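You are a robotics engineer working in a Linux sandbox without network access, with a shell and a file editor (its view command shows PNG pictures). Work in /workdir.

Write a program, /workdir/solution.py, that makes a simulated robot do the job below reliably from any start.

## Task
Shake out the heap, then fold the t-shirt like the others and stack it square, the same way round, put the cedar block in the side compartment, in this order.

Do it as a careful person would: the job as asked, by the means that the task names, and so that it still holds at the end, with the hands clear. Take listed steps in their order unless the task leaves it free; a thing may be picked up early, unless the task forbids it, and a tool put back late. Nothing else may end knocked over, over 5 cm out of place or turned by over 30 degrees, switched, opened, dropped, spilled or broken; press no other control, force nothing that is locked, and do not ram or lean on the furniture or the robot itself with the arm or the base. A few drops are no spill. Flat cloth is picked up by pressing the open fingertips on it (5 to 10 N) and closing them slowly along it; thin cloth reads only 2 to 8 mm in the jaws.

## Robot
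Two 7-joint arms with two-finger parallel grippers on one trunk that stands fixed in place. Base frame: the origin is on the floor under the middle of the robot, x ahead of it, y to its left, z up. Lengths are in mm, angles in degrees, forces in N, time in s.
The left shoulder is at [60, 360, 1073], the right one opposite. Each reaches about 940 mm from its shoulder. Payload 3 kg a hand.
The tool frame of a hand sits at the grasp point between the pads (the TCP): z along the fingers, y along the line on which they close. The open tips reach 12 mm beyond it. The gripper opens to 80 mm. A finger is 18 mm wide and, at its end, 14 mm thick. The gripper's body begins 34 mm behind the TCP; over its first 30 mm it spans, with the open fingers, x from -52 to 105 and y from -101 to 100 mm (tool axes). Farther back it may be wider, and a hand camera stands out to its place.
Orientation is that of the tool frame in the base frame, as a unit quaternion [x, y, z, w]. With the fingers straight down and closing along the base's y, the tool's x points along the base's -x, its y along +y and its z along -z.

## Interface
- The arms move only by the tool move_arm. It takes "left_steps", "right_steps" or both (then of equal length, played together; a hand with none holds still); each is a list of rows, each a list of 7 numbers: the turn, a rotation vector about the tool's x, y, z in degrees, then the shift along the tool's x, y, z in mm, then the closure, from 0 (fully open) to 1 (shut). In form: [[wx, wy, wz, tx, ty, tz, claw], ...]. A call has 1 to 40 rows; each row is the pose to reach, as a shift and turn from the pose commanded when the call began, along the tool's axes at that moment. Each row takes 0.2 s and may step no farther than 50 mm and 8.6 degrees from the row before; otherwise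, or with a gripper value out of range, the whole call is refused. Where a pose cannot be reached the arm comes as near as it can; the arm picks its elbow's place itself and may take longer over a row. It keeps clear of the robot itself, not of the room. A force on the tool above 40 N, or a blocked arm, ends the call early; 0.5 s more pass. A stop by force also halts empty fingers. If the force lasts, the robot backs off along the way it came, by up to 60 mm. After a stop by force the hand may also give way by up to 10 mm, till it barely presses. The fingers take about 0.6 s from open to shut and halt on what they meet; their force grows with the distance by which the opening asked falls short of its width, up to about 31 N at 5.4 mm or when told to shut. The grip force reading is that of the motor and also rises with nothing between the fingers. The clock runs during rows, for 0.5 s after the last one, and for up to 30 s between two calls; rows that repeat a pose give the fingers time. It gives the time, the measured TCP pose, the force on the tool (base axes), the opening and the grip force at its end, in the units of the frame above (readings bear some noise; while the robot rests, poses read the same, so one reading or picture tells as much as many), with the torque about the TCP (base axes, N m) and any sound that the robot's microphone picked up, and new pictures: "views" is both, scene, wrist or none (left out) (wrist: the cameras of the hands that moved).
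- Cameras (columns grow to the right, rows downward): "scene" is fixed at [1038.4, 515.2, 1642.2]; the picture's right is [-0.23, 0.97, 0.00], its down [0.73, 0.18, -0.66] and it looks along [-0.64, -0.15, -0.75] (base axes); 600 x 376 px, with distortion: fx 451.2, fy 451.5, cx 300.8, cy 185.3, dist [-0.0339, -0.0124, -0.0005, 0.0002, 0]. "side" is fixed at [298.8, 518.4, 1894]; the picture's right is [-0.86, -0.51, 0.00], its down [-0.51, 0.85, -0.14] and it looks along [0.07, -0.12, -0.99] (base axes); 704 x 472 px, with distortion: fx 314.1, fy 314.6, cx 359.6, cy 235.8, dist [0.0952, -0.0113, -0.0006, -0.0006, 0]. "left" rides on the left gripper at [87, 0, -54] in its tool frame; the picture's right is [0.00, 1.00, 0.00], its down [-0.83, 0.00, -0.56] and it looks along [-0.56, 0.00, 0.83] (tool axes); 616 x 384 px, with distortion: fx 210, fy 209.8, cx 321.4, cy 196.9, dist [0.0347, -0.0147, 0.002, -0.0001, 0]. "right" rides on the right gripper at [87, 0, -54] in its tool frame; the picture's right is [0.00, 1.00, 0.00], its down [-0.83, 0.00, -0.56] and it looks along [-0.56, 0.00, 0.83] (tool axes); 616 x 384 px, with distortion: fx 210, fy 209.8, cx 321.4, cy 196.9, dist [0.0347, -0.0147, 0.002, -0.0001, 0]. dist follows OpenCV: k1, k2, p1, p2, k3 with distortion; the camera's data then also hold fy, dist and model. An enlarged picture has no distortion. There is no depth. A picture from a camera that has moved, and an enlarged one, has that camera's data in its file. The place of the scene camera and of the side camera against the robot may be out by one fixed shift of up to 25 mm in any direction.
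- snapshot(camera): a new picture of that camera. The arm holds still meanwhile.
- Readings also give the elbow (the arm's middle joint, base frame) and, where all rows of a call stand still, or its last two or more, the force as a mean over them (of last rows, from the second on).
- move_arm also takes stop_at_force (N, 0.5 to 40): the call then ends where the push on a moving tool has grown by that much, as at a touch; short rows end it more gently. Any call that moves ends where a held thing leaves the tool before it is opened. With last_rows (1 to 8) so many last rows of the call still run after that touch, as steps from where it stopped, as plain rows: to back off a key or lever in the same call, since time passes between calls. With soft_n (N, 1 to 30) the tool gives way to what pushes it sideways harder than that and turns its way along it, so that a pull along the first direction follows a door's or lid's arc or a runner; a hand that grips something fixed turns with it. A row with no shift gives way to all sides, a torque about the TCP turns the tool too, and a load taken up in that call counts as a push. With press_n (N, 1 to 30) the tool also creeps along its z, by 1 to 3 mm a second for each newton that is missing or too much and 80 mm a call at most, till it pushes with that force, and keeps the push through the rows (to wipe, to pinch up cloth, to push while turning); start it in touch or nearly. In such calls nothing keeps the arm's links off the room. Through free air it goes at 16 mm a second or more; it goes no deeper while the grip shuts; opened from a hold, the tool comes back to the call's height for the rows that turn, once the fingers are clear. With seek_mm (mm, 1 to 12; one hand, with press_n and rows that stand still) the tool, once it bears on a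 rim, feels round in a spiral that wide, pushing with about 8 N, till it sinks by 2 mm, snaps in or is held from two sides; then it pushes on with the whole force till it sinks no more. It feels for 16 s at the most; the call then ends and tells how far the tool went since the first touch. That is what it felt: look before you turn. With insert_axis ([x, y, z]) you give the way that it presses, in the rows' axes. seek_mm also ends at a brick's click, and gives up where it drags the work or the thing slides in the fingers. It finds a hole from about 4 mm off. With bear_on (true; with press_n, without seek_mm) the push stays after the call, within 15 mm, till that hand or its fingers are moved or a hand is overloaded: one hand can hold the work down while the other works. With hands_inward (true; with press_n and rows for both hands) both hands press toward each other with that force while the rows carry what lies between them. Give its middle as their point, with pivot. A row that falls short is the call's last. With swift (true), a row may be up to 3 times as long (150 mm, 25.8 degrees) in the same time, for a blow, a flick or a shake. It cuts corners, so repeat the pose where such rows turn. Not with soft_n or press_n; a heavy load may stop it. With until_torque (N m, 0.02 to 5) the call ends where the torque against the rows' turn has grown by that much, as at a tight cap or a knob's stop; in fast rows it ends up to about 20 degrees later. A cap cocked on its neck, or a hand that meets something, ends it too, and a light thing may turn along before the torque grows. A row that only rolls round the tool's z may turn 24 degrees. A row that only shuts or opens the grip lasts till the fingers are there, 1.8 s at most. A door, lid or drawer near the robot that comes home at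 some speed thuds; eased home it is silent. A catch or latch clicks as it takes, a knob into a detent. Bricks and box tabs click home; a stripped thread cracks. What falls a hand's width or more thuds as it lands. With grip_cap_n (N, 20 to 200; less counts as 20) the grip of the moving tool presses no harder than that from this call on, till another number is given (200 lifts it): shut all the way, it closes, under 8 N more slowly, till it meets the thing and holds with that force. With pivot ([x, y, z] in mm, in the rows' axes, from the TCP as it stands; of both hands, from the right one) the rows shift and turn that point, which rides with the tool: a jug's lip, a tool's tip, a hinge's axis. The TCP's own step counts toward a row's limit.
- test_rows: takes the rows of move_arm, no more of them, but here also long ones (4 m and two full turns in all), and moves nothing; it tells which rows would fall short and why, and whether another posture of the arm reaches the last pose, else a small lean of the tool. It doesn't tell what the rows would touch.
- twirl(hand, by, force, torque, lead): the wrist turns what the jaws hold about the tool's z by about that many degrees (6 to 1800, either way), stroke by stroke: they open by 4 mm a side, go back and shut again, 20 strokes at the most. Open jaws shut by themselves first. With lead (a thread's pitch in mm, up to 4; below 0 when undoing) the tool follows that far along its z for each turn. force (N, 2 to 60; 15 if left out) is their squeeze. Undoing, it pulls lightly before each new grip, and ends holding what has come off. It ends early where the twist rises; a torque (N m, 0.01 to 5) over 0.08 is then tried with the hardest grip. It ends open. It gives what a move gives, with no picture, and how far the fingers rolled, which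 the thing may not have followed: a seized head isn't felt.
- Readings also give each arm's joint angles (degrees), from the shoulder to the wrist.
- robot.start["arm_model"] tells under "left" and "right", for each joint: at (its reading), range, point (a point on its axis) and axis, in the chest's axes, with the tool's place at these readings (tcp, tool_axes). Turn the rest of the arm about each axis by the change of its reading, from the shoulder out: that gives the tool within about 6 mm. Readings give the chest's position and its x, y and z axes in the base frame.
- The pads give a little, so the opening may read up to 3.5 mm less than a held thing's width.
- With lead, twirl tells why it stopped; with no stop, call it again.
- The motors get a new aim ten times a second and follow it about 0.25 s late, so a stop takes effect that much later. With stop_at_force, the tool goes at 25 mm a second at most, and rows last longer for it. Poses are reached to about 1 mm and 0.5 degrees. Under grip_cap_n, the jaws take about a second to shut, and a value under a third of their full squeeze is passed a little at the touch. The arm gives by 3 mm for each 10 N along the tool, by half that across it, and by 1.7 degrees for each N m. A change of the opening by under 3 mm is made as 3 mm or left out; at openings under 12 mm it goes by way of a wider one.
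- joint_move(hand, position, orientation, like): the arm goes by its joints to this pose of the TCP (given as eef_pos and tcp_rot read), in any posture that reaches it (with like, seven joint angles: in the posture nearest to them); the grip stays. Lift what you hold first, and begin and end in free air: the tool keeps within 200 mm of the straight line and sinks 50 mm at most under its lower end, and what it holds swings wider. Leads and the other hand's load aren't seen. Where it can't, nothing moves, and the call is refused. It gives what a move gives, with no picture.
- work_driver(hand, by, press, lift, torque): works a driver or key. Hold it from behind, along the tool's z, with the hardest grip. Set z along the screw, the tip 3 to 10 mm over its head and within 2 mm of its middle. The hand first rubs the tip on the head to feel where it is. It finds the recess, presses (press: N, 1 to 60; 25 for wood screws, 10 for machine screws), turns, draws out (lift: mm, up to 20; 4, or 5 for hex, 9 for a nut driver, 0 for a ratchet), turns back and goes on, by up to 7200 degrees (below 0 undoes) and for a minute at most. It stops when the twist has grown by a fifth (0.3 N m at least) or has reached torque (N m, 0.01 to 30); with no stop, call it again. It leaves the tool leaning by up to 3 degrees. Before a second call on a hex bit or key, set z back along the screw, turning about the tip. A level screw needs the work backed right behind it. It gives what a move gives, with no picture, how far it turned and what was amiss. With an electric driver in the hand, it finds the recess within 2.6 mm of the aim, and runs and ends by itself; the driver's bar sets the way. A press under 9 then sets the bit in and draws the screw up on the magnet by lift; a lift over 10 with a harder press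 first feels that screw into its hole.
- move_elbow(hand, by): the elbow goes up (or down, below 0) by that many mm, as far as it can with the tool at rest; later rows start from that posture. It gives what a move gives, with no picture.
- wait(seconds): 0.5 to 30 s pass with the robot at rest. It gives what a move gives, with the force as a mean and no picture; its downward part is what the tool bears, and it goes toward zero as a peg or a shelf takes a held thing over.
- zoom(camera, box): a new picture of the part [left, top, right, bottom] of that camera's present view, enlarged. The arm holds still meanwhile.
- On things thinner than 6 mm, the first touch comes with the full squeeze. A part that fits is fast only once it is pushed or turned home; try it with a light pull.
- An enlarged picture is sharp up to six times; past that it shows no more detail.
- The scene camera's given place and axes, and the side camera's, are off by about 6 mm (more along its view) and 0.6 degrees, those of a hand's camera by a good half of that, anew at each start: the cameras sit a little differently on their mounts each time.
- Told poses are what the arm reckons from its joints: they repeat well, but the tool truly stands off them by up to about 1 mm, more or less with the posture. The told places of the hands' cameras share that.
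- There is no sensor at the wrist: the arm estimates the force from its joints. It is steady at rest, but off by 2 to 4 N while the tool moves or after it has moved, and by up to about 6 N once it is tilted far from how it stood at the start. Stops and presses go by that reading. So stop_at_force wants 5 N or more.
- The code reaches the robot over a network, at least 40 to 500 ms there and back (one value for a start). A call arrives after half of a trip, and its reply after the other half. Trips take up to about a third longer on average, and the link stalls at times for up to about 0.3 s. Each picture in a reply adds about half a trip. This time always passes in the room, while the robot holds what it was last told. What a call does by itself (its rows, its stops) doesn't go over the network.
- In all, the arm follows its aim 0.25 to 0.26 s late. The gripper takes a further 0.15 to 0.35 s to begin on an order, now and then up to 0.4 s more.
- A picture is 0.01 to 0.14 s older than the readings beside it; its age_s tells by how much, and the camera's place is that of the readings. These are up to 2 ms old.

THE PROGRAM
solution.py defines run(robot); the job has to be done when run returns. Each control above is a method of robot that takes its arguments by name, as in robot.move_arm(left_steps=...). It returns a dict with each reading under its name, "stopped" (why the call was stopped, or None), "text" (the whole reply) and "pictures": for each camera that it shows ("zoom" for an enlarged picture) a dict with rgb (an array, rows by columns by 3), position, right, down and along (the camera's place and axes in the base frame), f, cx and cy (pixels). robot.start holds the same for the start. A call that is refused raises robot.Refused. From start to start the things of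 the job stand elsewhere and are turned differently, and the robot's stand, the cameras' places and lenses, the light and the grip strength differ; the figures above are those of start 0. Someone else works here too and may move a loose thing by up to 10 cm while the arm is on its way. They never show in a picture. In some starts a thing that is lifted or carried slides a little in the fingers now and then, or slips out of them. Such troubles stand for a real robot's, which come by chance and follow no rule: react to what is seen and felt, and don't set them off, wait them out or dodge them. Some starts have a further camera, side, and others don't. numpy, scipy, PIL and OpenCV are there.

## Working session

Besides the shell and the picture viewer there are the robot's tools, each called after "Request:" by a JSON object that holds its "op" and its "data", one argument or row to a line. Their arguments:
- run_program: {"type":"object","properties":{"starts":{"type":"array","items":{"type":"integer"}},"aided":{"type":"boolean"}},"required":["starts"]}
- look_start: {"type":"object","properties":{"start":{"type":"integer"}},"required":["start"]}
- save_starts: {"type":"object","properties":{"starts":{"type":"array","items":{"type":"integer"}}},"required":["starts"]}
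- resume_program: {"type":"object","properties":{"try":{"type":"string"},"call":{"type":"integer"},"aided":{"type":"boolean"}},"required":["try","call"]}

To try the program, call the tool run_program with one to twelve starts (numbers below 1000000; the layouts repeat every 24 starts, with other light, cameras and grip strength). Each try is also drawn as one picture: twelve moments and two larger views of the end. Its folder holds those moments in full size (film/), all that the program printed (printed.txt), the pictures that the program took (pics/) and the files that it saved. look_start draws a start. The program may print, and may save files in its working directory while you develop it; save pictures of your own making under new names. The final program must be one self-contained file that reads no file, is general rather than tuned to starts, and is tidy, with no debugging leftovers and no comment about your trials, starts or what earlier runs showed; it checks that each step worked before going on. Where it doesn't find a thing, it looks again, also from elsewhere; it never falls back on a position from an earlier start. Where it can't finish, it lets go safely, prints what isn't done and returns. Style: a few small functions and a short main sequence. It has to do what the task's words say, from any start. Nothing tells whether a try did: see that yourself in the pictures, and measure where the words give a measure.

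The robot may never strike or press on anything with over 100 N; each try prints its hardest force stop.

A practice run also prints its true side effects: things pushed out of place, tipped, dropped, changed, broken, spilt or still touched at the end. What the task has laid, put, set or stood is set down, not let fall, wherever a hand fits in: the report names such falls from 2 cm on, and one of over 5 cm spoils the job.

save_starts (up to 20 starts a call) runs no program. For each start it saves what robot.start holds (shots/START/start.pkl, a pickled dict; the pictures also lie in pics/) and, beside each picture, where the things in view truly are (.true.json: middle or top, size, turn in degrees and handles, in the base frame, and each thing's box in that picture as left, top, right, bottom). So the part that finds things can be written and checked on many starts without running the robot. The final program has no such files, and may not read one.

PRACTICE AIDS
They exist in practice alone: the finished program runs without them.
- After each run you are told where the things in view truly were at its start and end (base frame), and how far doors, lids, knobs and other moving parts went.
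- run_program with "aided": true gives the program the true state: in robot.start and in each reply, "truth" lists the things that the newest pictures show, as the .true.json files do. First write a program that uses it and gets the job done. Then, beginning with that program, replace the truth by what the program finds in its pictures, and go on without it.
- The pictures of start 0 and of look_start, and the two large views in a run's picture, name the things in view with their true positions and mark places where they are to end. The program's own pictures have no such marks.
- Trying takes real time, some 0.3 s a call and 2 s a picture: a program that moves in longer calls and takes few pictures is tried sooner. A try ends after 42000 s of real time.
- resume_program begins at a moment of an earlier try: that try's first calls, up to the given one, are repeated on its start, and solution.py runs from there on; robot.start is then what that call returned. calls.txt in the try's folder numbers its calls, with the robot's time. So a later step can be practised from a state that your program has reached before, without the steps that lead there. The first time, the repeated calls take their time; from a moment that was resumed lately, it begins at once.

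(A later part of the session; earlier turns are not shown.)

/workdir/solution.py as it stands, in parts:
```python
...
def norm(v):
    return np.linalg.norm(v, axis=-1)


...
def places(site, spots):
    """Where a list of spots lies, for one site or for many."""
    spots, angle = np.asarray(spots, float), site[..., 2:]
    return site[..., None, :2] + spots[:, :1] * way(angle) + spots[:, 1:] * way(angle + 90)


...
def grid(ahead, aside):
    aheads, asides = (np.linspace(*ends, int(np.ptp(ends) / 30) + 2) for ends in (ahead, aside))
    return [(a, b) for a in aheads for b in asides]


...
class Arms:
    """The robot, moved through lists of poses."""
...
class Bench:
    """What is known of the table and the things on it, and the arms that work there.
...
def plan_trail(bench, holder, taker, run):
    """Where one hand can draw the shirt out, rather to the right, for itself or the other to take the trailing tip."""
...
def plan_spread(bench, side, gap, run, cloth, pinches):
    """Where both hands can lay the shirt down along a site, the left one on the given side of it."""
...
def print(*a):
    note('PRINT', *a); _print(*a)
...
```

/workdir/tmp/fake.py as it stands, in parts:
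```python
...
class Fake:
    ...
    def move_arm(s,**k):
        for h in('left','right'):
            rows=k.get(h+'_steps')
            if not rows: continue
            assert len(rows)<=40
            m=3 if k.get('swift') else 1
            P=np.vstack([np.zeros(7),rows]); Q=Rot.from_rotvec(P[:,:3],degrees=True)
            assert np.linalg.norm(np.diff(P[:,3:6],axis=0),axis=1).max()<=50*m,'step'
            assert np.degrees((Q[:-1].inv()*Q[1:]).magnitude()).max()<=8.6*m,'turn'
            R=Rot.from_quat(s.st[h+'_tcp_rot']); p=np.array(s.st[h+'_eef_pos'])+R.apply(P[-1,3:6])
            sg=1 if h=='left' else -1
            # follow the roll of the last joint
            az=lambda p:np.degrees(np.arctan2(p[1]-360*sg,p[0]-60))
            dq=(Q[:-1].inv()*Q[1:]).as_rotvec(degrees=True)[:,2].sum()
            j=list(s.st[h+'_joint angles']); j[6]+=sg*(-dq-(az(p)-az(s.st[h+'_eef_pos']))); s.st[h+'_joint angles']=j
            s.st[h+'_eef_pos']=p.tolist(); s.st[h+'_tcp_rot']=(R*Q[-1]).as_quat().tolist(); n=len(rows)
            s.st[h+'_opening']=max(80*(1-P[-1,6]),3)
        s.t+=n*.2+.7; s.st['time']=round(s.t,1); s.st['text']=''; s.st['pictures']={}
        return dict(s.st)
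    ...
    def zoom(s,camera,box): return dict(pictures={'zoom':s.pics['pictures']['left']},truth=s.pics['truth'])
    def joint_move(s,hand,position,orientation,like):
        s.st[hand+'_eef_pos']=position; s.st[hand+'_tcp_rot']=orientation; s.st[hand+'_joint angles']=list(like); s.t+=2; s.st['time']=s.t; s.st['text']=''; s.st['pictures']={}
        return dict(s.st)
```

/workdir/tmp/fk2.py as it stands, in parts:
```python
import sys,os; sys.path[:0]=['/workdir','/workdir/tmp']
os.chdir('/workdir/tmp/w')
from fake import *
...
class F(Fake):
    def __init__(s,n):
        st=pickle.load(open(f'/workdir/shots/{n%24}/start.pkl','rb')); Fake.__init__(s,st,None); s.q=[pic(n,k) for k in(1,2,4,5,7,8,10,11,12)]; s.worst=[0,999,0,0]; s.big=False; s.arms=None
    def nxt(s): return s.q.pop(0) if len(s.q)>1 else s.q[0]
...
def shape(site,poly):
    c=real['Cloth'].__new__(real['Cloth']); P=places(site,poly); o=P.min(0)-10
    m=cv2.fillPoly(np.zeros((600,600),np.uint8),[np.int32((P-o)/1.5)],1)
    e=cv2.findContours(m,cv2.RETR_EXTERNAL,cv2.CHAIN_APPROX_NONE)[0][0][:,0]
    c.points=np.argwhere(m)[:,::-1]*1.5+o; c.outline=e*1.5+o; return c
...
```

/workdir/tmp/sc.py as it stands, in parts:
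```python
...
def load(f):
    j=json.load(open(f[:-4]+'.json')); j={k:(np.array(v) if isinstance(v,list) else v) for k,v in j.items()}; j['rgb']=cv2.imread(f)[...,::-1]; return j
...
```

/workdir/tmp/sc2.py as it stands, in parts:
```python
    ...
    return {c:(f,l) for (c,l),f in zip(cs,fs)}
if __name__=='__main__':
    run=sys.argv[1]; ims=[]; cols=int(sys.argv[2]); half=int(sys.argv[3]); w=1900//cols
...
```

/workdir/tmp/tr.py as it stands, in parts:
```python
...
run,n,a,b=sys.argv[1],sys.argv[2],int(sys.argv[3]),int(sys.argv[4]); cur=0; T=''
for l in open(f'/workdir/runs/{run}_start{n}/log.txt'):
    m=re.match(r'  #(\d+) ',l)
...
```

```bash
cd /workdir; cat > tmp/pm.py <<'E'
import sys,os; sys.path[:0]=['/workdir','/workdir/tmp']
os.chdir('/workdir/tmp/w')
from fake import *
import glob
import solution as S
from solution import *
def pics(d):
    return [list(pickle.load(open(f,'rb'))['pictures'].values())[0] for f in sorted(glob.glob(d+'/[0-9][0-9][0-9]_*.pkl'))[:9]]
class F(Fake):
    def __init__(s,n,d):
        Fake.__init__(s,pickle.load(open(f'/workdir/shots/{n%24}/start.pkl','rb')),None); s.q=pics(d)
    def nxt(s): return s.q.pop(0) if len(s.q)>1 else s.q[0]
    def snapshot(s,camera): return dict(pictures={camera:s.nxt()})
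    def zoom(s,camera,box): return dict(pictures={'zoom':s.nxt()})
    def move_arm(s,**k):
        r=Fake.move_arm(s,**k); r['stopped']=None; return r
def bench_of(spec):
    run,n=spec.split(':'); f=f'/workdir/tmp/b_{run}_{n}.pkl'
    if os.path.exists(f): return pickle.load(open(f,'rb'))
    S.note=lambda *a:None
    b=Bench(Arms(F(int(n),f'/workdir/runs/{run}_start{n}')),0)
    rgb=np.zeros(b.plan.rgb.shape,np.uint8); best=np.full(rgb.shape[:2],1e9)
    for p,pic in zip(b.plans,b.pictures):
        dd=np.where(p.seen,norm(p.xy-pic['position'][:2]),1e9); m=dd<best; rgb[m]=p.rgb[m]; best[m]=dd[m]
    b.rgb=rgb; b.arms=b.plans=b.pictures=None
    for k in('rgb','tint','yellow','red','wood','seen'): setattr(b.plan,k,None)
    pickle.dump(b,open(f,'wb')); return b
if __name__=='__main__':
  ims=[]
  for spec in sys.argv[1:]:
    b=bench_of(spec); im=np.ascontiguousarray(b.rgb[::-1,::-1,::-1].swapaxes(0,1)); im=cv2.resize(im,None,fx=2,fy=2)
    px=lambda q:np.int32(((b.plan.xy[-1,-1]-np.array(q)[...,:2])/2)[...,::-1])
    for f,lv,col in((b.inland,0,(255,255,255)),(b.clear,0,(0,0,255))):
        m=cv2.resize(np.uint8(f>lv)[::-1,::-1].T.copy(),None,fx=2,fy=2); cv2.drawContours(im,cv2.findContours(m,cv2.RETR_LIST,cv2.CHAIN_APPROX_NONE)[0],-1,col,1)
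    print(spec); S.note=lambda *a:print('   ',*a)
    def box(s,a,c,col): cv2.polylines(im,[px(places(s,[(a[0],c[0]),(a[0],c[1]),(a[1],c[1]),(a[1],c[0])]))],True,col,1); cv2.circle(im,px(s),4,col,-1)
    box(plan_trail(b,'left','right',350),(0,350),(-70,70),(255,0,0)); box(plan_trail(b,'right','right',350),(0,350),(-70,70),(0,255,0))
    box(plan_spread(b,-1,385,323,grid((25,325),(-205,200))+grid((-15,25),(-190,-50)),{"left":(260,-190),"right":(265,165)}),(25,325),(-205,200),(0,255,255))
    im=im[60:520,100:900].copy(); cv2.putText(im,spec,(5,15),0,.6,(0,255,0),2); ims.append(im)
  while len(ims)%2: ims.append(0*ims[0])
  cv2.imwrite('/workdir/tmp/a.png',np.vstack([np.hstack(ims[i:i+2]) for i in range(0,len(ims),2)]))
E
python tmp/pm.py 018:144 018:147 018:145 018:146 018:153 018:152 018:155 018:159 2>&1 | cut -c1-150
```

```text
018:144
Traceback (most recent call last):
  File "/workdir/tmp/pm.py", line 37, in <module>
    box(plan_trail(b,'left','right',350),(0,350),(-70,70),(255,0,0)); box(plan_trail(b,'right','right',350),(0,350),(-70,70),(0,255,0))
        ~~~~~~~~~~^^^^^^^^^^^^^^^^^^^^^^
  File "/workdir/solution.py", line 738, in plan_trail
    return best_sites(margins)[0]
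           ~~~~~~~~~~^^^^^^^^^
  File "/workdir/solution.py", line 708, in best_sites
    note("site", best.ravel(), np.round(margin).astype(int))
    ~~~~^^^^^^^^^^^^^^^^^^^^^^^^^^^^^^^^^^^^^^^^^^^^^^^^^^^^
  File "/workdir/tmp/pm.py", line 35, in <lambda>
    print(spec); S.note=lambda *a:print('   ',*a)
                                  ~~~~~^^^^^^^^^^
  File "/workdir/solution.py", line 1270, in print
    note('PRINT', *a); _print(*a)
    ~~~~^^^^^^^^^^^^^
  File "/workdir/tmp/pm.py", line 35, in <lambda>
    print(spec); S.note=lambda *a:print('   ',*a)
                                  ~~~~~^^^^^^^^^^
  File "/workdir/solution.py", line 1270, in print
    note('PRINT', *a); _print(*a)
    ~~~~^^^^^^^^^^^^^
  File "/workdir/tmp/pm.py", line 35, in <lambda>
    print(spec); S.note=lambda *a:print('   ',*a)
                                  ~~~~~^^^^^^^^^^
  File "/workdir/solution.py", line 1270, in print
    note('PRINT', *a); _print(*a)
    ~~~~^^^^^^^^^^^^^
  File "/workdir/tmp/pm.py", line 35, in <lambda>
    print(spec); S.note=lambda *a:print('   ',*a)
                                  ~~~~~^^^^^^^^^^
  File "/workdir/solution.py", line 1270, in print
    note('PRINT', *a); _print(*a)
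    ~~~~^^^^^^^^^^^^^
  File "/workdir/tmp/pm.py", line 35, in <lambda>
    print(spec); S.note=lambda *a:print('   ',*a)
                                  ~~~~~^^^^^^^^^^
  File "/workdir/solution.py", line 1270, in print
    note('PRINT', *a); _print(*a)
    ~~~~^^^^^^^^^^^^^
  File "/workdir/tmp/pm.py", line 35, in <lambda>
    print(spec); S.note=lambda *a:print('   ',*a)
                                  ~~~~~^^^^^^^^^^
  File "/workdir/solution.py", line 1270, in print
    note('PRINT', *a); _print(*a)
    ~~~~^^^^^^^^^^^^^
  File "/workdir/tmp/pm.py", line 35, in <lambda>
    print(spec); S.note=lambda *a:print('   ',*a)
                                  ~~~~~^^^^^^^^^^
  File "/workdir/solution.py", line 1270, in print
    note('PRINT', *a); _print(*a)
    ~~~~^^^^^^^^^^^^^
  File "/workdir/tmp/pm.py", line 35, in <lambda>
    print(spec); S.note=lambda *a:print('   ',*a)
                                  ~~~~~^^^^^^^^^^
  File "/workdir/solution.py", line 1270, in print
    note('PRINT', *a); _print(*a)
    ~~~~^^^^^^^^^^^^^
  File "/workdir/tmp/pm.py", line 35, in <lambda>
    print(spec); S.note=lambda *a:print('   ',*a)
                                  ~~~~~^^^^^^^^^^
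  File "/workdir/solution.py", line 1270, in print
    note('PRINT', *a); _print(*a)
    ~~~~^^^^^^^^^^^^^
  File "/workdir/tmp/pm.py", line 35, in <lambda>
    print(spec); S.note=lambda *a:print('   ',*a)
                                  ~~~~~^^^^^^^^^^
  File "/workdir/solution.py", line 1270, in print
    note('PRINT', *a); _print(*a)
    ~~~~^^^^^^^^^^^^^
  File "/workdir/tmp/pm.py", line 35, in <lambda>
    print(spec); S.note=lambda *a:print('   ',*a)
                                  ~~~~~^^^^^^^^^^
  File "/workdir/solution.py", line 1270, in print
    note('PRINT', *a); _print(*a)
    ~~~~^^^^^^^^^^^^^
  File "/workdir/tmp/pm.py", line 35, in <lambda>
    print(spec); S.note=lambda *a:print('   ',*a)
                                  ~~~~~^^^^^^^^^^
  File "/workdir/solution.py", line 1270, in print
    note('PRINT', *a); _print(*a)
    ~~~~^^^^^^^^^^^^^
  File "/workdir/tmp/pm.py", line 35, in <lambda>
    print(spec); S.note=lambda *a:print('   ',*a)
                                  ~~~~~^^^^^^^^^^
  File "/workdir/solution.py", line 1270, in print
    note('PRINT', *a); _print(*a)
    ~~~~^^^^^^^^^^^^^
  File "/workdir/tmp/pm.py", line 35, in <lambda>
    print(spec); S.note=lambda *a:print('   ',*a)
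                                  ~~~~~^^^^^^^^^^
  File "/workdir/solution.py", line 1270, in print
    note('PRINT', *a); _print(*a)
    ~~~~^^^^^^^^^^^^^
  File "/workdir/tmp/pm.py", line 35, in <lambda>
    print(spec); S.note=lambda *a:print('   ',*a)
                                  ~~~~~^^^^^^^^^^
  File "/workdir/solution.py", line 1270, in print
    note('PRINT', *a); _print(*a)
    ~~~~^^^^^^^^^^^^^
  File "/workdir/tmp/pm.py", line 35, in <lambda>
    print(spec); S.note=lambda *a:print('   ',*a)
                                  ~~~~~^^^^^^^^^^
  File "/workdir/solution.py", line 1270, in print
    note('PRINT', *a); _print(*a)
    ~~~~^^^^^^^^^^^^^
  File "/workdir/tmp/pm.py", line 35, in <lambda>
    print(spec); S.note=lambda *a:print('   ',*a)
                                  ~~~~~^^^^^^^^^^
  File "/workdir/solution.py", line 1270, in print
    note('PRINT', *a); _print(*a)
    ~~~~^^^^^^^^^^^^^
  File "/workdir/tmp/pm.py", line 35, in <lambda>
    print(spec); S.note=lambda *a:print('   ',*a)
                                  ~~~~~^^^^^^^^^^
  File "/workdir/solution.py", line 1270, in print
    note('PRINT', *a); _print(*a)
    ~~~~^^^^^^^^^^^^^
  File "/workdir/tmp/pm.py", line 35, in <lambda>
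    print(spec); S.note=lambda *a:print('   ',*a)
                                  ~~~~~^^^^^^^^^^
  File "/workdir/solution.py", line 1270, in print
    note('PRINT', *a); _print(*a)
    ~~~~^^^^^^^^^^^^^
  File "/workdir/tmp/pm.py", line 35, in <lambda>
    print(spec); S.note=lambda *a:print('   ',*a)
                                  ~~~~~^^^^^^^^^^
  File "/workdir/solution.py", line 1270, in print
    note('PRINT', *a); _print(*a)
    ~~~~^^^^^^^^^^^^^
  File "/workdir/tmp/pm.py", line 35, in <lambda>
    print(spec); S.note=lambda *a:print('   ',*a)
                                  ~~~~~^^^^^^^^^^
  File "/workdir/solution.py", line 1270, in print
    note('PRINT', *a); _print(*a)
    ~~~~^^^^^^^^^^^^^
  File "/workdir/tmp/pm.py", line 35, in <lambda>
    print(spec); S.note=lambda *a:print('   ',*a)
                                  ~~~~~^^^^^^^^^^
  File "/workdir/solution.py", line 1270, in print
    note('PRINT', *a); _print(*a)
    ~~~~^^^^^^^^^^^^^
  File "/workdir/tmp/pm.py", line 35, in <lambda>
    print(spec); S.note=lambda *a:print('   ',*a)
                                  ~~~~~^^^^^^^^^^
  File "/workdir/solution.py", line 1270, in print
    note('PRINT', *a); _print(*a)
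    ~~~~^^^^^^^^^^^^^
  File "/workdir/tmp/pm.py", line 35, in <lambda>
    print(spec); S.note=lambda *a:print('   ',*a)
                                  ~~~~~^^^^^^^^^^
  File "/workdir/solution.py", line 1270, in print
    note('PRINT', *a); _print(*a)
    ~~~~^^^^^^^^^^^^^
  File "/workdir/tmp/pm.py", line 35, in <lambda>
    print(spec); S.note=lambda *a:print('   ',*a)
                                  ~~~~~^^^^^^^^^^
  File "/workdir/solution.py", line 1270, in print
    note('PRINT', *a); _print(*a)
    ~~~~^^^^^^^^^^^^^
  File "/workdir/tmp/pm.py", line 35, in <lambda>
    print(spec); S.note=lambda *a:print('   ',*a)
                                  ~~~~~^^^^^^^^^^
  File "/workdir/solution.py", line 1270, in print
    note('PRINT', *a); _print(*a)
    ~~~~^^^^^^^^^^^^^
  File "/workdir/tmp/pm.py", line 35, in <lambda>
    print(spec); S.note=lambda *a:print('   ',*a)
                                  ~~~~~^^^^^^^^^^
  File "/workdir/solution.py", line 1270, in print
    note('PRINT', *a); _print(*a)
    ~~~~^^^^^^^^^^^^^
  File "/workdir/tmp/pm.py", line 35, in <lambda>
    print(spec); S.note=lambda *a:print('   ',*a)
                                  ~~~~~^^^^^^^^^^
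  File "/workdir/solution.py", line 1270, in print
    note('PRINT', *a); _print(*a)
    ~~~~^^^^^^^^^^^^^
  File "/workdir/tmp/pm.py", line 35, in <lambda>
    print(spec); S.note=lambda *a:print('   ',*a)
                                  ~~~~~^^^^^^^^^^
  File "/workdir/solution.py", line 1270, in print
    note('PRINT', *a); _print(*a)
    ~~~~^^^^^^^^^^^^^
  File "/workdir/tmp/pm.py", line 35, in <lambda>
    print(spec); S.note=lambda *a:print('   ',*a)
                                  ~~~~~^^^^^^^^^^
  File "/workdir/solution.py", line 1270, in print
    note('PRINT', *a); _print(*a)
    ~~~~^^^^^^^^^^^^^
  File "/workdir/tmp/pm.py", line 35, in <lambda>
    print(spec); S.note=lambda *a:print('   ',*a)
                                  ~~~~~^^^^^^^^^^
  File "/workdir/solution.py", line 1270, in print
    note('PRINT', *a); _print(*a)
    ~~~~^^^^^^^^^^^^^
  File "/workdir/tmp/pm.py", line 35, in <lambda>
    print(spec); S.note=lambda *a:print('   ',*a)
                                  ~~~~~^^^^^^^^^^
  File "/workdir/solution.py", line 1270, in print
    note('PRINT', *a); _print(*a)
    ~~~~^^^^^^^^^^^^^
  File "/workdir/tmp/pm.py", line 35, in <lambda>
    print(spec); S.note=lambda *a:print('   ',*a)
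                                  ~~~~~^^^^^^^^^^
  File "/workdir/solution.py", line 1270, in print
    note('PRINT', *a); _print(*a)
    ~~~~^^^^^^^^^^^^^
  File "/workdir/tmp/pm.py", line 35, in <lambda>
    print(spec); S.note=lambda *a:print('   ',*a)
                                  ~~~~~^^^^^^^^^^
  File "/workdir/solution.py", line 1270, in print
    note('PRINT', *a); _print(*a)
    ~~~~^^^^^^^^^^^^^
  File "/workdir/tmp/pm.py", line 35, in <lambda>
    print(spec); S.note=lambda *a:print('   ',*a)
                                  ~~~~~^^^^^^^^^^
  File "/workdir/solution.py", line 1270, in print
    note('PRINT', *a); _print(*a)
    ~~~~^^^^^^^^^^^^^
  File "/workdir/tmp/pm.py", line 35, in <lambda>
    print(spec); S.note=lambda *a:print('   ',*a)
                                  ~~~~~^^^^^^^^^^
  File "/workdir/solution.py", line 1270, in print
    note('PRINT', *a); _print(*a)
    ~~~~^^^^^^^^^^^^^
  File "/workdir/tmp/pm.py", line 35, in <lambda>
    print(spec); S.note=lambda *a:print('   ',*a)
                                  ~~~~~^^^^^^^^^^
  File "/workdir/solution.py", line 1270, in print
    note('PRINT', *a); _print(*a)
    ~~~~^^^^^^^^^^^^^
  File "/workdir/tmp/pm.py", line 35, in <lambda>
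    print(spec); S.note=lambda *a:print('   ',*a)
                                  ~~~~~^^^^^^^^^^
  File "/workdir/solution.py", line 1270, in print
    note('PRINT', *a); _print(*a)
    ~~~~^^^^^^^^^^^^^
  File "/workdir/tmp/pm.py", line 35, in <lambda>
    print(spec); S.note=lambda *a:print('   ',*a)
                                  ~~~~~^^^^^^^^^^
  File "/workdir/solution.py", line 1270, in print
    note('PRINT', *a); _print(*a)
    ~~~~^^^^^^^^^^^^^
  File "/workdir/tmp/pm.py", line 35, in <lambda>
    print(spec); S.note=lambda *a:print('   ',*a)
                                  ~~~~~^^^^^^^^^^
  File "/workdir/solution.py", line 1270, in print
    note('PRINT', *a); _print(*a)
    ~~~~^^^^^^^^^^^^^
  File "/workdir/tmp/pm.py", line 35, in <lambda>
    print(spec); S.note=lambda *a:print('   ',*a)
                                  ~~~~~^^^^^^^^^^
  File "/workdir/solution.py", line 1270, in print
    note('PRINT', *a); _print(*a)
    ~~~~^^^^^^^^^^^^^
  File "/workdir/tmp/pm.py", line 35, in <lambda>
    print(spec); S.note=lambda *a:print('   ',*a)
                                  ~~~~~^^^^^^^^^^
  File "/workdir/solution.py", line 1270, in print
    note('PRINT', *a); _print(*a)
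    ~~~~^^^^^^^^^^^^^
  File "/workdir/tmp/pm.py", line 35, in <lambda>
    print(spec); S.note=lambda *a:print('   ',*a)
                                  ~~~~~^^^^^^^^^^
  File "/workdir/solution.py", line 1270, in print
    note('PRINT', *a); _print(*a)
    ~~~~^^^^^^^^^^^^^
  File "/workdir/tmp/pm.py", line 35, in <lambda>
    print(spec); S.note=lambda *a:print('   ',*a)
                                  ~~~~~^^^^^^^^^^
  File "/workdir/solution.py", line 1270, in print
    note('PRINT', *a); _print(*a)
    ~~~~^^^^^^^^^^^^^
  File "/workdir/tmp/pm.py", line 35, in <lambda>
    print(spec); S.note=lambda *a:print('   ',*a)
                                  ~~~~~^^^^^^^^^^
  File "/workdir/solution.py", line 1270, in print
    note('PRINT', *a); _print(*a)
    ~~~~^^^^^^^^^^^^^
  File "/workdir/tmp/pm.py", line 35, in <lambda>
    print(spec); S.note=lambda *a:print('   ',*a)
                                  ~~~~~^^^^^^^^^^
  File "/workdir/solution.py", line 1270, in print
    note('PRINT', *a); _print(*a)
    ~~~~^^^^^^^^^^^^^
  File "/workdir/tmp/pm.py", line 35, in <lambda>
    print(spec); S.note=lambda *a:print('   ',*a)
                                  ~~~~~^^^^^^^^^^
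  File "/workdir/solution.py", line 1270, in print
    note('PRINT', *a); _print(*a)
    ~~~~^^^^^^^^^^^^^
  File "/workdir/tmp/pm.py", line 35, in <lambda>
    print(spec); S.note=lambda *a:print('   ',*a)
                                  ~~~~~^^^^^^^^^^
  File "/workdir/solution.py", line 1270, in print
    note('PRINT', *a); _print(*a)
    ~~~~^^^^^^^^^^^^^
  File "/workdir/tmp/pm.py", line 35, in <lambda>
    print(spec); S.note=lambda *a:print('   ',*a)
                                  ~~~~~^^^^^^^^^^
  File "/workdir/solution.py", line 1270, in print
    note('PRINT', *a); _print(*a)
    ~~~~^^^^^^^^^^^^^
  File "/workdir/tmp/pm.py", line 35, in <lambda>
    print(spec); S.note=lambda *a:print('   ',*a)
                                  ~~~~~^^^^^^^^^^
  File "/workdir/solution.py", line 1270, in print
    note('PRINT', *a); _print(*a)
    ~~~~^^^^^^^^^^^^^
  File "/workdir/tmp/pm.py", line 35, in <lambda>
    print(spec); S.note=lambda *a:print('   ',*a)
                                  ~~~~~^^^^^^^^^^
  File "/workdir/solution.py", line 1270, in print
    note('PRINT', *a); _print(*a)
    ~~~~^^^^^^^^^^^^^
  File "/workdir/tmp/pm.py", line 35, in <lambda>
    print(spec); S.note=lambda *a:print('   ',*a)
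                                  ~~~~~^^^^^^^^^^
  File "/workdir/solution.py", line 1270, in print
    note('PRINT', *a); _print(*a)
    ~~~~^^^^^^^^^^^^^
  File "/workdir/tmp/pm.py", line 35, in <lambda>
    print(spec); S.note=lambda *a:print('   ',*a)
                                  ~~~~~^^^^^^^^^^
  File "/workdir/solution.py", line 1270, in print
    note('PRINT', *a); _print(*a)
    ~~~~^^^^^^^^^^^^^
  File "/workdir/tmp/pm.py", line 35, in <lambda>
    print(spec); S.note=lambda *a:print('   ',*a)
                                  ~~~~~^^^^^^^^^^
  File "/workdir/solution.py", line 1270, in print
    note('PRINT', *a); _print(*a)
    ~~~~^^^^^^^^^^^^^
  File "/workdir/tmp/pm.py", line 35, in <lambda>
    print(spec); S.note=lambda *a:print('   ',*a)
                                  ~~~~~^^^^^^^^^^
  File "/workdir/solution.py", line 1270, in print
    note('PRINT', *a); _print(*a)
    ~~~~^^^^^^^^^^^^^
  File "/workdir/tmp/pm.py", line 35, in <lambda>
    print(spec); S.note=lambda *a:print('   ',*a)
                                  ~~~~~^^^^^^^^^^
  File "/workdir/solution.py", line 1270, in print
    note('PRINT', *a); _print(*a)
    ~~~~^^^^^^^^^^^^^
  File "/workdir/tmp/pm.py", line 35, in <lambda>
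< truncated lines 349-2654 >
...                    ~~~~~^^^^^^^^^^
  File "/workdir/solution.py", line 1270, in print
    note('PRINT', *a); _print(*a)
    ~~~~^^^^^^^^^^^^^
  File "/workdir/tmp/pm.py", line 35, in <lambda>
    print(spec); S.note=lambda *a:print('   ',*a)
                                  ~~~~~^^^^^^^^^^
  File "/workdir/solution.py", line 1270, in print
    note('PRINT', *a); _print(*a)
    ~~~~^^^^^^^^^^^^^
  File "/workdir/tmp/pm.py", line 35, in <lambda>
    print(spec); S.note=lambda *a:print('   ',*a)
                                  ~~~~~^^^^^^^^^^
  File "/workdir/solution.py", line 1270, in print
    note('PRINT', *a); _print(*a)
    ~~~~^^^^^^^^^^^^^
  File "/workdir/tmp/pm.py", line 35, in <lambda>
    print(spec); S.note=lambda *a:print('   ',*a)
                                  ~~~~~^^^^^^^^^^
  File "/workdir/solution.py", line 1270, in print
    note('PRINT', *a); _print(*a)
    ~~~~^^^^^^^^^^^^^
  File "/workdir/tmp/pm.py", line 35, in <lambda>
    print(spec); S.note=lambda *a:print('   ',*a)
                                  ~~~~~^^^^^^^^^^
  File "/workdir/solution.py", line 1270, in print
    note('PRINT', *a); _print(*a)
    ~~~~^^^^^^^^^^^^^
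  File "/workdir/tmp/pm.py", line 35, in <lambda>
    print(spec); S.note=lambda *a:print('   ',*a)
                                  ~~~~~^^^^^^^^^^
  File "/workdir/solution.py", line 1270, in print
    note('PRINT', *a); _print(*a)
    ~~~~^^^^^^^^^^^^^
  File "/workdir/tmp/pm.py", line 35, in <lambda>
    print(spec); S.note=lambda *a:print('   ',*a)
                                  ~~~~~^^^^^^^^^^
  File "/workdir/solution.py", line 1270, in print
    note('PRINT', *a); _print(*a)
    ~~~~^^^^^^^^^^^^^
  File "/workdir/tmp/pm.py", line 35, in <lambda>
    print(spec); S.note=lambda *a:print('   ',*a)
                                  ~~~~~^^^^^^^^^^
  File "/workdir/solution.py", line 1270, in print
    note('PRINT', *a); _print(*a)
    ~~~~^^^^^^^^^^^^^
  File "/workdir/tmp/pm.py", line 35, in <lambda>
    print(spec); S.note=lambda *a:print('   ',*a)
                                  ~~~~~^^^^^^^^^^
  File "/workdir/solution.py", line 1270, in print
    note('PRINT', *a); _print(*a)
    ~~~~^^^^^^^^^^^^^
  File "/workdir/tmp/pm.py", line 35, in <lambda>
    print(spec); S.note=lambda *a:print('   ',*a)
                                  ~~~~~^^^^^^^^^^
  File "/workdir/solution.py", line 1270, in print
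    note('PRINT', *a); _print(*a)
    ~~~~^^^^^^^^^^^^^
  File "/workdir/tmp/pm.py", line 35, in <lambda>
    print(spec); S.note=lambda *a:print('   ',*a)
                                  ~~~~~^^^^^^^^^^
  File "/workdir/solution.py", line 1270, in print
    note('PRINT', *a); _print(*a)
    ~~~~^^^^^^^^^^^^^
  File "/workdir/tmp/pm.py", line 35, in <lambda>
    print(spec); S.note=lambda *a:print('   ',*a)
                                  ~~~~~^^^^^^^^^^
  File "/workdir/solution.py", line 1270, in print
    note('PRINT', *a); _print(*a)
    ~~~~^^^^^^^^^^^^^
  File "/workdir/tmp/pm.py", line 35, in <lambda>
    print(spec); S.note=lambda *a:print('   ',*a)
                                  ~~~~~^^^^^^^^^^
  File "/workdir/solution.py", line 1270, in print
    note('PRINT', *a); _print(*a)
    ~~~~^^^^^^^^^^^^^
  File "/workdir/tmp/pm.py", line 35, in <lambda>
    print(spec); S.note=lambda *a:print('   ',*a)
                                  ~~~~~^^^^^^^^^^
  File "/workdir/solution.py", line 1270, in print
    note('PRINT', *a); _print(*a)
    ~~~~^^^^^^^^^^^^^
  File "/workdir/tmp/pm.py", line 35, in <lambda>
    print(spec); S.note=lambda *a:print('   ',*a)
                                  ~~~~~^^^^^^^^^^
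  File "/workdir/solution.py", line 1270, in print
    note('PRINT', *a); _print(*a)
    ~~~~^^^^^^^^^^^^^
  File "/workdir/tmp/pm.py", line 35, in <lambda>
    print(spec); S.note=lambda *a:print('   ',*a)
                                  ~~~~~^^^^^^^^^^
  File "/workdir/solution.py", line 1270, in print
    note('PRINT', *a); _print(*a)
    ~~~~^^^^^^^^^^^^^
  File "/workdir/tmp/pm.py", line 35, in <lambda>
    print(spec); S.note=lambda *a:print('   ',*a)
                                  ~~~~~^^^^^^^^^^
  File "/workdir/solution.py", line 1270, in print
    note('PRINT', *a); _print(*a)
    ~~~~^^^^^^^^^^^^^
  File "/workdir/tmp/pm.py", line 35, in <lambda>
    print(spec); S.note=lambda *a:print('   ',*a)
                                  ~~~~~^^^^^^^^^^
  File "/workdir/solution.py", line 1270, in print
    note('PRINT', *a); _print(*a)
    ~~~~^^^^^^^^^^^^^
  File "/workdir/tmp/pm.py", line 35, in <lambda>
    print(spec); S.note=lambda *a:print('   ',*a)
                                  ~~~~~^^^^^^^^^^
  File "/workdir/solution.py", line 1270, in print
    note('PRINT', *a); _print(*a)
    ~~~~^^^^^^^^^^^^^
  File "/workdir/tmp/pm.py", line 35, in <lambda>
    print(spec); S.note=lambda *a:print('   ',*a)
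                                  ~~~~~^^^^^^^^^^
  File "/workdir/solution.py", line 1270, in print
    note('PRINT', *a); _print(*a)
    ~~~~^^^^^^^^^^^^^
  File "/workdir/tmp/pm.py", line 35, in <lambda>
    print(spec); S.note=lambda *a:print('   ',*a)
                                  ~~~~~^^^^^^^^^^
  File "/workdir/solution.py", line 1270, in print
    note('PRINT', *a); _print(*a)
    ~~~~^^^^^^^^^^^^^
  File "/workdir/tmp/pm.py", line 35, in <lambda>
    print(spec); S.note=lambda *a:print('   ',*a)
                                  ~~~~~^^^^^^^^^^
  File "/workdir/solution.py", line 1270, in print
    note('PRINT', *a); _print(*a)
    ~~~~^^^^^^^^^^^^^
  File "/workdir/tmp/pm.py", line 35, in <lambda>
    print(spec); S.note=lambda *a:print('   ',*a)
                                  ~~~~~^^^^^^^^^^
  File "/workdir/solution.py", line 1270, in print
    note('PRINT', *a); _print(*a)
    ~~~~^^^^^^^^^^^^^
  File "/workdir/tmp/pm.py", line 35, in <lambda>
    print(spec); S.note=lambda *a:print('   ',*a)
                                  ~~~~~^^^^^^^^^^
  File "/workdir/solution.py", line 1270, in print
    note('PRINT', *a); _print(*a)
    ~~~~^^^^^^^^^^^^^
  File "/workdir/tmp/pm.py", line 35, in <lambda>
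    print(spec); S.note=lambda *a:print('   ',*a)
                                  ~~~~~^^^^^^^^^^
  File "/workdir/solution.py", line 1270, in print
    note('PRINT', *a); _print(*a)
    ~~~~^^^^^^^^^^^^^
  File "/workdir/tmp/pm.py", line 35, in <lambda>
    print(spec); S.note=lambda *a:print('   ',*a)
                                  ~~~~~^^^^^^^^^^
  File "/workdir/solution.py", line 1270, in print
    note('PRINT', *a); _print(*a)
    ~~~~^^^^^^^^^^^^^
  File "/workdir/tmp/pm.py", line 35, in <lambda>
    print(spec); S.note=lambda *a:print('   ',*a)
                                  ~~~~~^^^^^^^^^^
  File "/workdir/solution.py", line 1270, in print
    note('PRINT', *a); _print(*a)
    ~~~~^^^^^^^^^^^^^
  File "/workdir/tmp/pm.py", line 35, in <lambda>
    print(spec); S.note=lambda *a:print('   ',*a)
                                  ~~~~~^^^^^^^^^^
  File "/workdir/solution.py", line 1270, in print
    note('PRINT', *a); _print(*a)
    ~~~~^^^^^^^^^^^^^
  File "/workdir/tmp/pm.py", line 35, in <lambda>
    print(spec); S.note=lambda *a:print('   ',*a)
                                  ~~~~~^^^^^^^^^^
  File "/workdir/solution.py", line 1270, in print
    note('PRINT', *a); _print(*a)
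    ~~~~^^^^^^^^^^^^^
  File "/workdir/tmp/pm.py", line 35, in <lambda>
    print(spec); S.note=lambda *a:print('   ',*a)
                                  ~~~~~^^^^^^^^^^
  File "/workdir/solution.py", line 1270, in print
    note('PRINT', *a); _print(*a)
    ~~~~^^^^^^^^^^^^^
  File "/workdir/tmp/pm.py", line 35, in <lambda>
    print(spec); S.note=lambda *a:print('   ',*a)
                                  ~~~~~^^^^^^^^^^
  File "/workdir/solution.py", line 1270, in print
    note('PRINT', *a); _print(*a)
    ~~~~^^^^^^^^^^^^^
  File "/workdir/tmp/pm.py", line 35, in <lambda>
    print(spec); S.note=lambda *a:print('   ',*a)
                                  ~~~~~^^^^^^^^^^
  File "/workdir/solution.py", line 1270, in print
    note('PRINT', *a); _print(*a)
    ~~~~^^^^^^^^^^^^^
  File "/workdir/tmp/pm.py", line 35, in <lambda>
    print(spec); S.note=lambda *a:print('   ',*a)
                                  ~~~~~^^^^^^^^^^
  File "/workdir/solution.py", line 1270, in print
    note('PRINT', *a); _print(*a)
    ~~~~^^^^^^^^^^^^^
  File "/workdir/tmp/pm.py", line 35, in <lambda>
    print(spec); S.note=lambda *a:print('   ',*a)
                                  ~~~~~^^^^^^^^^^
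  File "/workdir/solution.py", line 1270, in print
    note('PRINT', *a); _print(*a)
    ~~~~^^^^^^^^^^^^^
  File "/workdir/tmp/pm.py", line 35, in <lambda>
    print(spec); S.note=lambda *a:print('   ',*a)
                                  ~~~~~^^^^^^^^^^
  File "/workdir/solution.py", line 1270, in print
    note('PRINT', *a); _print(*a)
    ~~~~^^^^^^^^^^^^^
  File "/workdir/tmp/pm.py", line 35, in <lambda>
    print(spec); S.note=lambda *a:print('   ',*a)
                                  ~~~~~^^^^^^^^^^
  File "/workdir/solution.py", line 1270, in print
    note('PRINT', *a); _print(*a)
    ~~~~^^^^^^^^^^^^^
  File "/workdir/tmp/pm.py", line 35, in <lambda>
    print(spec); S.note=lambda *a:print('   ',*a)
                                  ~~~~~^^^^^^^^^^
  File "/workdir/solution.py", line 1270, in print
    note('PRINT', *a); _print(*a)
    ~~~~^^^^^^^^^^^^^
  File "/workdir/tmp/pm.py", line 35, in <lambda>
    print(spec); S.note=lambda *a:print('   ',*a)
                                  ~~~~~^^^^^^^^^^
  File "/workdir/solution.py", line 1270, in print
    note('PRINT', *a); _print(*a)
    ~~~~^^^^^^^^^^^^^
  File "/workdir/tmp/pm.py", line 35, in <lambda>
    print(spec); S.note=lambda *a:print('   ',*a)
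                                  ~~~~~^^^^^^^^^^
  File "/workdir/solution.py", line 1270, in print
    note('PRINT', *a); _print(*a)
    ~~~~^^^^^^^^^^^^^
  File "/workdir/tmp/pm.py", line 35, in <lambda>
    print(spec); S.note=lambda *a:print('   ',*a)
                                  ~~~~~^^^^^^^^^^
  File "/workdir/solution.py", line 1270, in print
    note('PRINT', *a); _print(*a)
    ~~~~^^^^^^^^^^^^^
  File "/workdir/tmp/pm.py", line 35, in <lambda>
    print(spec); S.note=lambda *a:print('   ',*a)
                                  ~~~~~^^^^^^^^^^
  File "/workdir/solution.py", line 1270, in print
    note('PRINT', *a); _print(*a)
    ~~~~^^^^^^^^^^^^^
  File "/workdir/tmp/pm.py", line 35, in <lambda>
    print(spec); S.note=lambda *a:print('   ',*a)
                                  ~~~~~^^^^^^^^^^
  File "/workdir/solution.py", line 1270, in print
    note('PRINT', *a); _print(*a)
    ~~~~^^^^^^^^^^^^^
  File "/workdir/tmp/pm.py", line 35, in <lambda>
    print(spec); S.note=lambda *a:print('   ',*a)
                                  ~~~~~^^^^^^^^^^
  File "/workdir/solution.py", line 1270, in print
    note('PRINT', *a); _print(*a)
    ~~~~^^^^^^^^^^^^^
  File "/workdir/tmp/pm.py", line 35, in <lambda>
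    print(spec); S.note=lambda *a:print('   ',*a)
                                  ~~~~~^^^^^^^^^^
  File "/workdir/solution.py", line 1270, in print
    note('PRINT', *a); _print(*a)
    ~~~~^^^^^^^^^^^^^
  File "/workdir/tmp/pm.py", line 35, in <lambda>
    print(spec); S.note=lambda *a:print('   ',*a)
                                  ~~~~~^^^^^^^^^^
  File "/workdir/solution.py", line 1270, in print
    note('PRINT', *a); _print(*a)
    ~~~~^^^^^^^^^^^^^
  File "/workdir/tmp/pm.py", line 35, in <lambda>
    print(spec); S.note=lambda *a:print('   ',*a)
                                  ~~~~~^^^^^^^^^^
  File "/workdir/solution.py", line 1270, in print
    note('PRINT', *a); _print(*a)
    ~~~~^^^^^^^^^^^^^
  File "/workdir/tmp/pm.py", line 35, in <lambda>
    print(spec); S.note=lambda *a:print('   ',*a)
                                  ~~~~~^^^^^^^^^^
  File "/workdir/solution.py", line 1270, in print
    note('PRINT', *a); _print(*a)
    ~~~~^^^^^^^^^^^^^
  File "/workdir/tmp/pm.py", line 35, in <lambda>
    print(spec); S.note=lambda *a:print('   ',*a)
                                  ~~~~~^^^^^^^^^^
  File "/workdir/solution.py", line 1270, in print
    note('PRINT', *a); _print(*a)
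    ~~~~^^^^^^^^^^^^^
  File "/workdir/tmp/pm.py", line 35, in <lambda>
    print(spec); S.note=lambda *a:print('   ',*a)
                                  ~~~~~^^^^^^^^^^
  File "/workdir/solution.py", line 1270, in print
    note('PRINT', *a); _print(*a)
    ~~~~^^^^^^^^^^^^^
  File "/workdir/tmp/pm.py", line 35, in <lambda>
    print(spec); S.note=lambda *a:print('   ',*a)
                                  ~~~~~^^^^^^^^^^
  File "/workdir/solution.py", line 1270, in print
    note('PRINT', *a); _print(*a)
    ~~~~^^^^^^^^^^^^^
  File "/workdir/tmp/pm.py", line 35, in <lambda>
    print(spec); S.note=lambda *a:print('   ',*a)
                                  ~~~~~^^^^^^^^^^
  File "/workdir/solution.py", line 1270, in print
    note('PRINT', *a); _print(*a)
    ~~~~^^^^^^^^^^^^^
  File "/workdir/tmp/pm.py", line 35, in <lambda>
    print(spec); S.note=lambda *a:print('   ',*a)
                                  ~~~~~^^^^^^^^^^
  File "/workdir/solution.py", line 1270, in print
    note('PRINT', *a); _print(*a)
    ~~~~^^^^^^^^^^^^^
  File "/workdir/tmp/pm.py", line 35, in <lambda>
    print(spec); S.note=lambda *a:print('   ',*a)
                                  ~~~~~^^^^^^^^^^
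  File "/workdir/solution.py", line 1270, in print
    note('PRINT', *a); _print(*a)
    ~~~~^^^^^^^^^^^^^
  File "/workdir/tmp/pm.py", line 35, in <lambda>
    print(spec); S.note=lambda *a:print('   ',*a)
                                  ~~~~~^^^^^^^^^^
  File "/workdir/solution.py", line 1270, in print
    note('PRINT', *a); _print(*a)
    ~~~~^^^^^^^^^^^^^
  File "/workdir/tmp/pm.py", line 35, in <lambda>
    print(spec); S.note=lambda *a:print('   ',*a)
                                  ~~~~~^^^^^^^^^^
  File "/workdir/solution.py", line 1270, in print
    note('PRINT', *a); _print(*a)
    ~~~~^^^^^^^^^^^^^
  File "/workdir/tmp/pm.py", line 35, in <lambda>
    print(spec); S.note=lambda *a:print('   ',*a)
                                  ~~~~~^^^^^^^^^^
  File "/workdir/solution.py", line 1270, in print
    note('PRINT', *a); _print(*a)
    ~~~~^^^^^^^^^^^^^
  File "/workdir/tmp/pm.py", line 35, in <lambda>
    print(spec); S.note=lambda *a:print('   ',*a)
                                  ~~~~~^^^^^^^^^^
  File "/workdir/solution.py", line 1270, in print
    note('PRINT', *a); _print(*a)
    ~~~~^^^^^^^^^^^^^
  File "/workdir/tmp/pm.py", line 35, in <lambda>
    print(spec); S.note=lambda *a:print('   ',*a)
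                                  ~~~~~^^^^^^^^^^
  File "/workdir/solution.py", line 1270, in print
    note('PRINT', *a); _print(*a)
    ~~~~^^^^^^^^^^^^^
  File "/workdir/tmp/pm.py", line 35, in <lambda>
    print(spec); S.note=lambda *a:print('   ',*a)
                                  ~~~~~^^^^^^^^^^
RecursionError: maximum recursion depth exceeded
```

View /workdir/tmp/a.png

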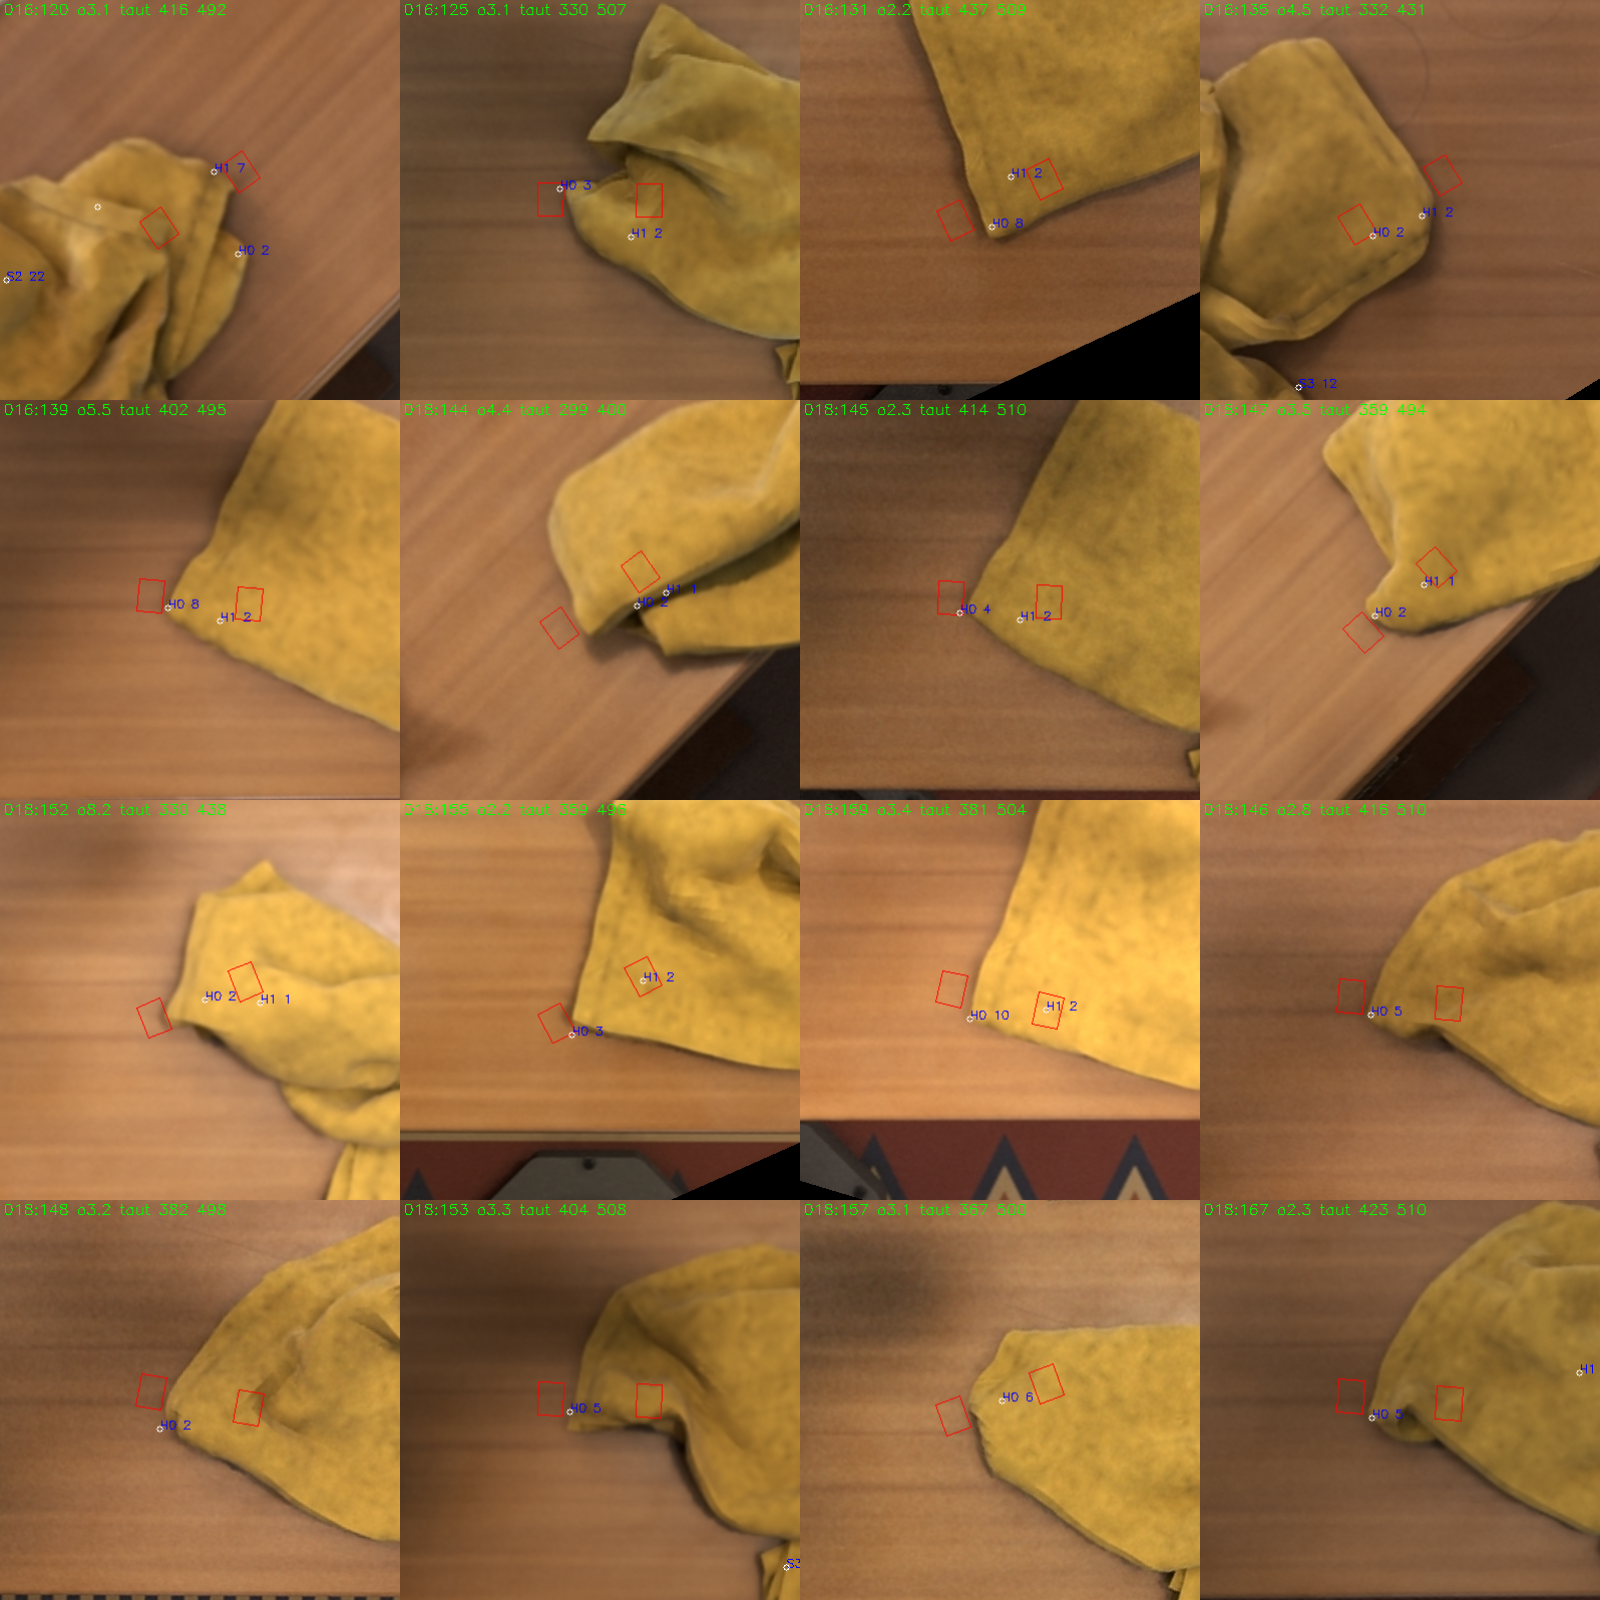

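```bash
cd /workdir; sed -i 's/^def pics(d):/from builtins import print\ndef pics(d):/' tmp/pm.py; python tmp/pm.py 018:144 018:147 018:145 018:146 018:153 018:152 018:155 018:159 2>&1 | cut -c1-150 | tail -40
```

```text
018:144
    site [818.4 -58.9 118.4] [ 34 222  -2   4  -2 163 108  38]
    site [616.3 197.9 -47. ] [112   4  15  13  20  11 746 151]
    site [ 603.2  578.9 -178.4] [ 76 -11  71   0  19 109 245  -7  -6]
018:147
    site [801.7 -40.2 120.2] [ 57 194   7  20   6 156 119  39]
    site [592.7 216.4 -46.7] [115  18  22  28  23  24 706 151]
    site [559.2 622.9 186.4] [ 67 -32  54  -7  14  97 213 -19 -10]
018:145
    site [475.8  82.   16.3] [120  82  79  87  74 713 261  80]
    site [ 550.4 -306.2  -98.9] [113 145  96  64  79  74 686 169]
    site [791.7  29.8 139.6] [ 39 199 162  20  75 153 279 202  48]
018:146
    site [684.3 -29.7  90. ] [164 229  28  34  34  59 109  30]
    site [ 743.7 -305.7  -96. ] [214 145 132  65  75  78 686 170]
    site [928.6 137.8 173.6] [ 24  14 262  27  39 179  56 120  12]
018:153
    site [641.   19.3  90. ] [227 201  31  36  39  67 159  30]
    site [ 698.7 -258.1  -98.2] [253 218 176  64  77  73 676 169]
    site [ 900.   165.5 -189.9] [ 42  41 252  27  50 193  89 124  24]
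018:152
    site [ 434.3 -271.5   53.2] [150 174  44   7  10 370  14  44]
    site [548.3 -10.  -95.8] [221  73 139  60  80  70 619 170]
    site [ 757.9  407.3 -192.7] [138  40 135  20  49 186 107  33  24]
018:155
    site [ 547.8 -122.7   36.7] [214  39 130  40  38 547  44  58]
    site [599.8  43.8 -56.9] [226 116 130  76  77 472  79 159]
    site [ 878.   -60.6 -174.1] [ 85  70 275  46  94 212  65 201  96]
018:159
    site [580.2 -60.4  45.2] [231  69  74  66  61 536  91  50]
    site [ 650.8 -402.3  -98.8] [212 192 210  60  75  74 673 169]
    site [860.4  53.8 168.6] [ 68 120 263  24  54 207 104 212  29]
```

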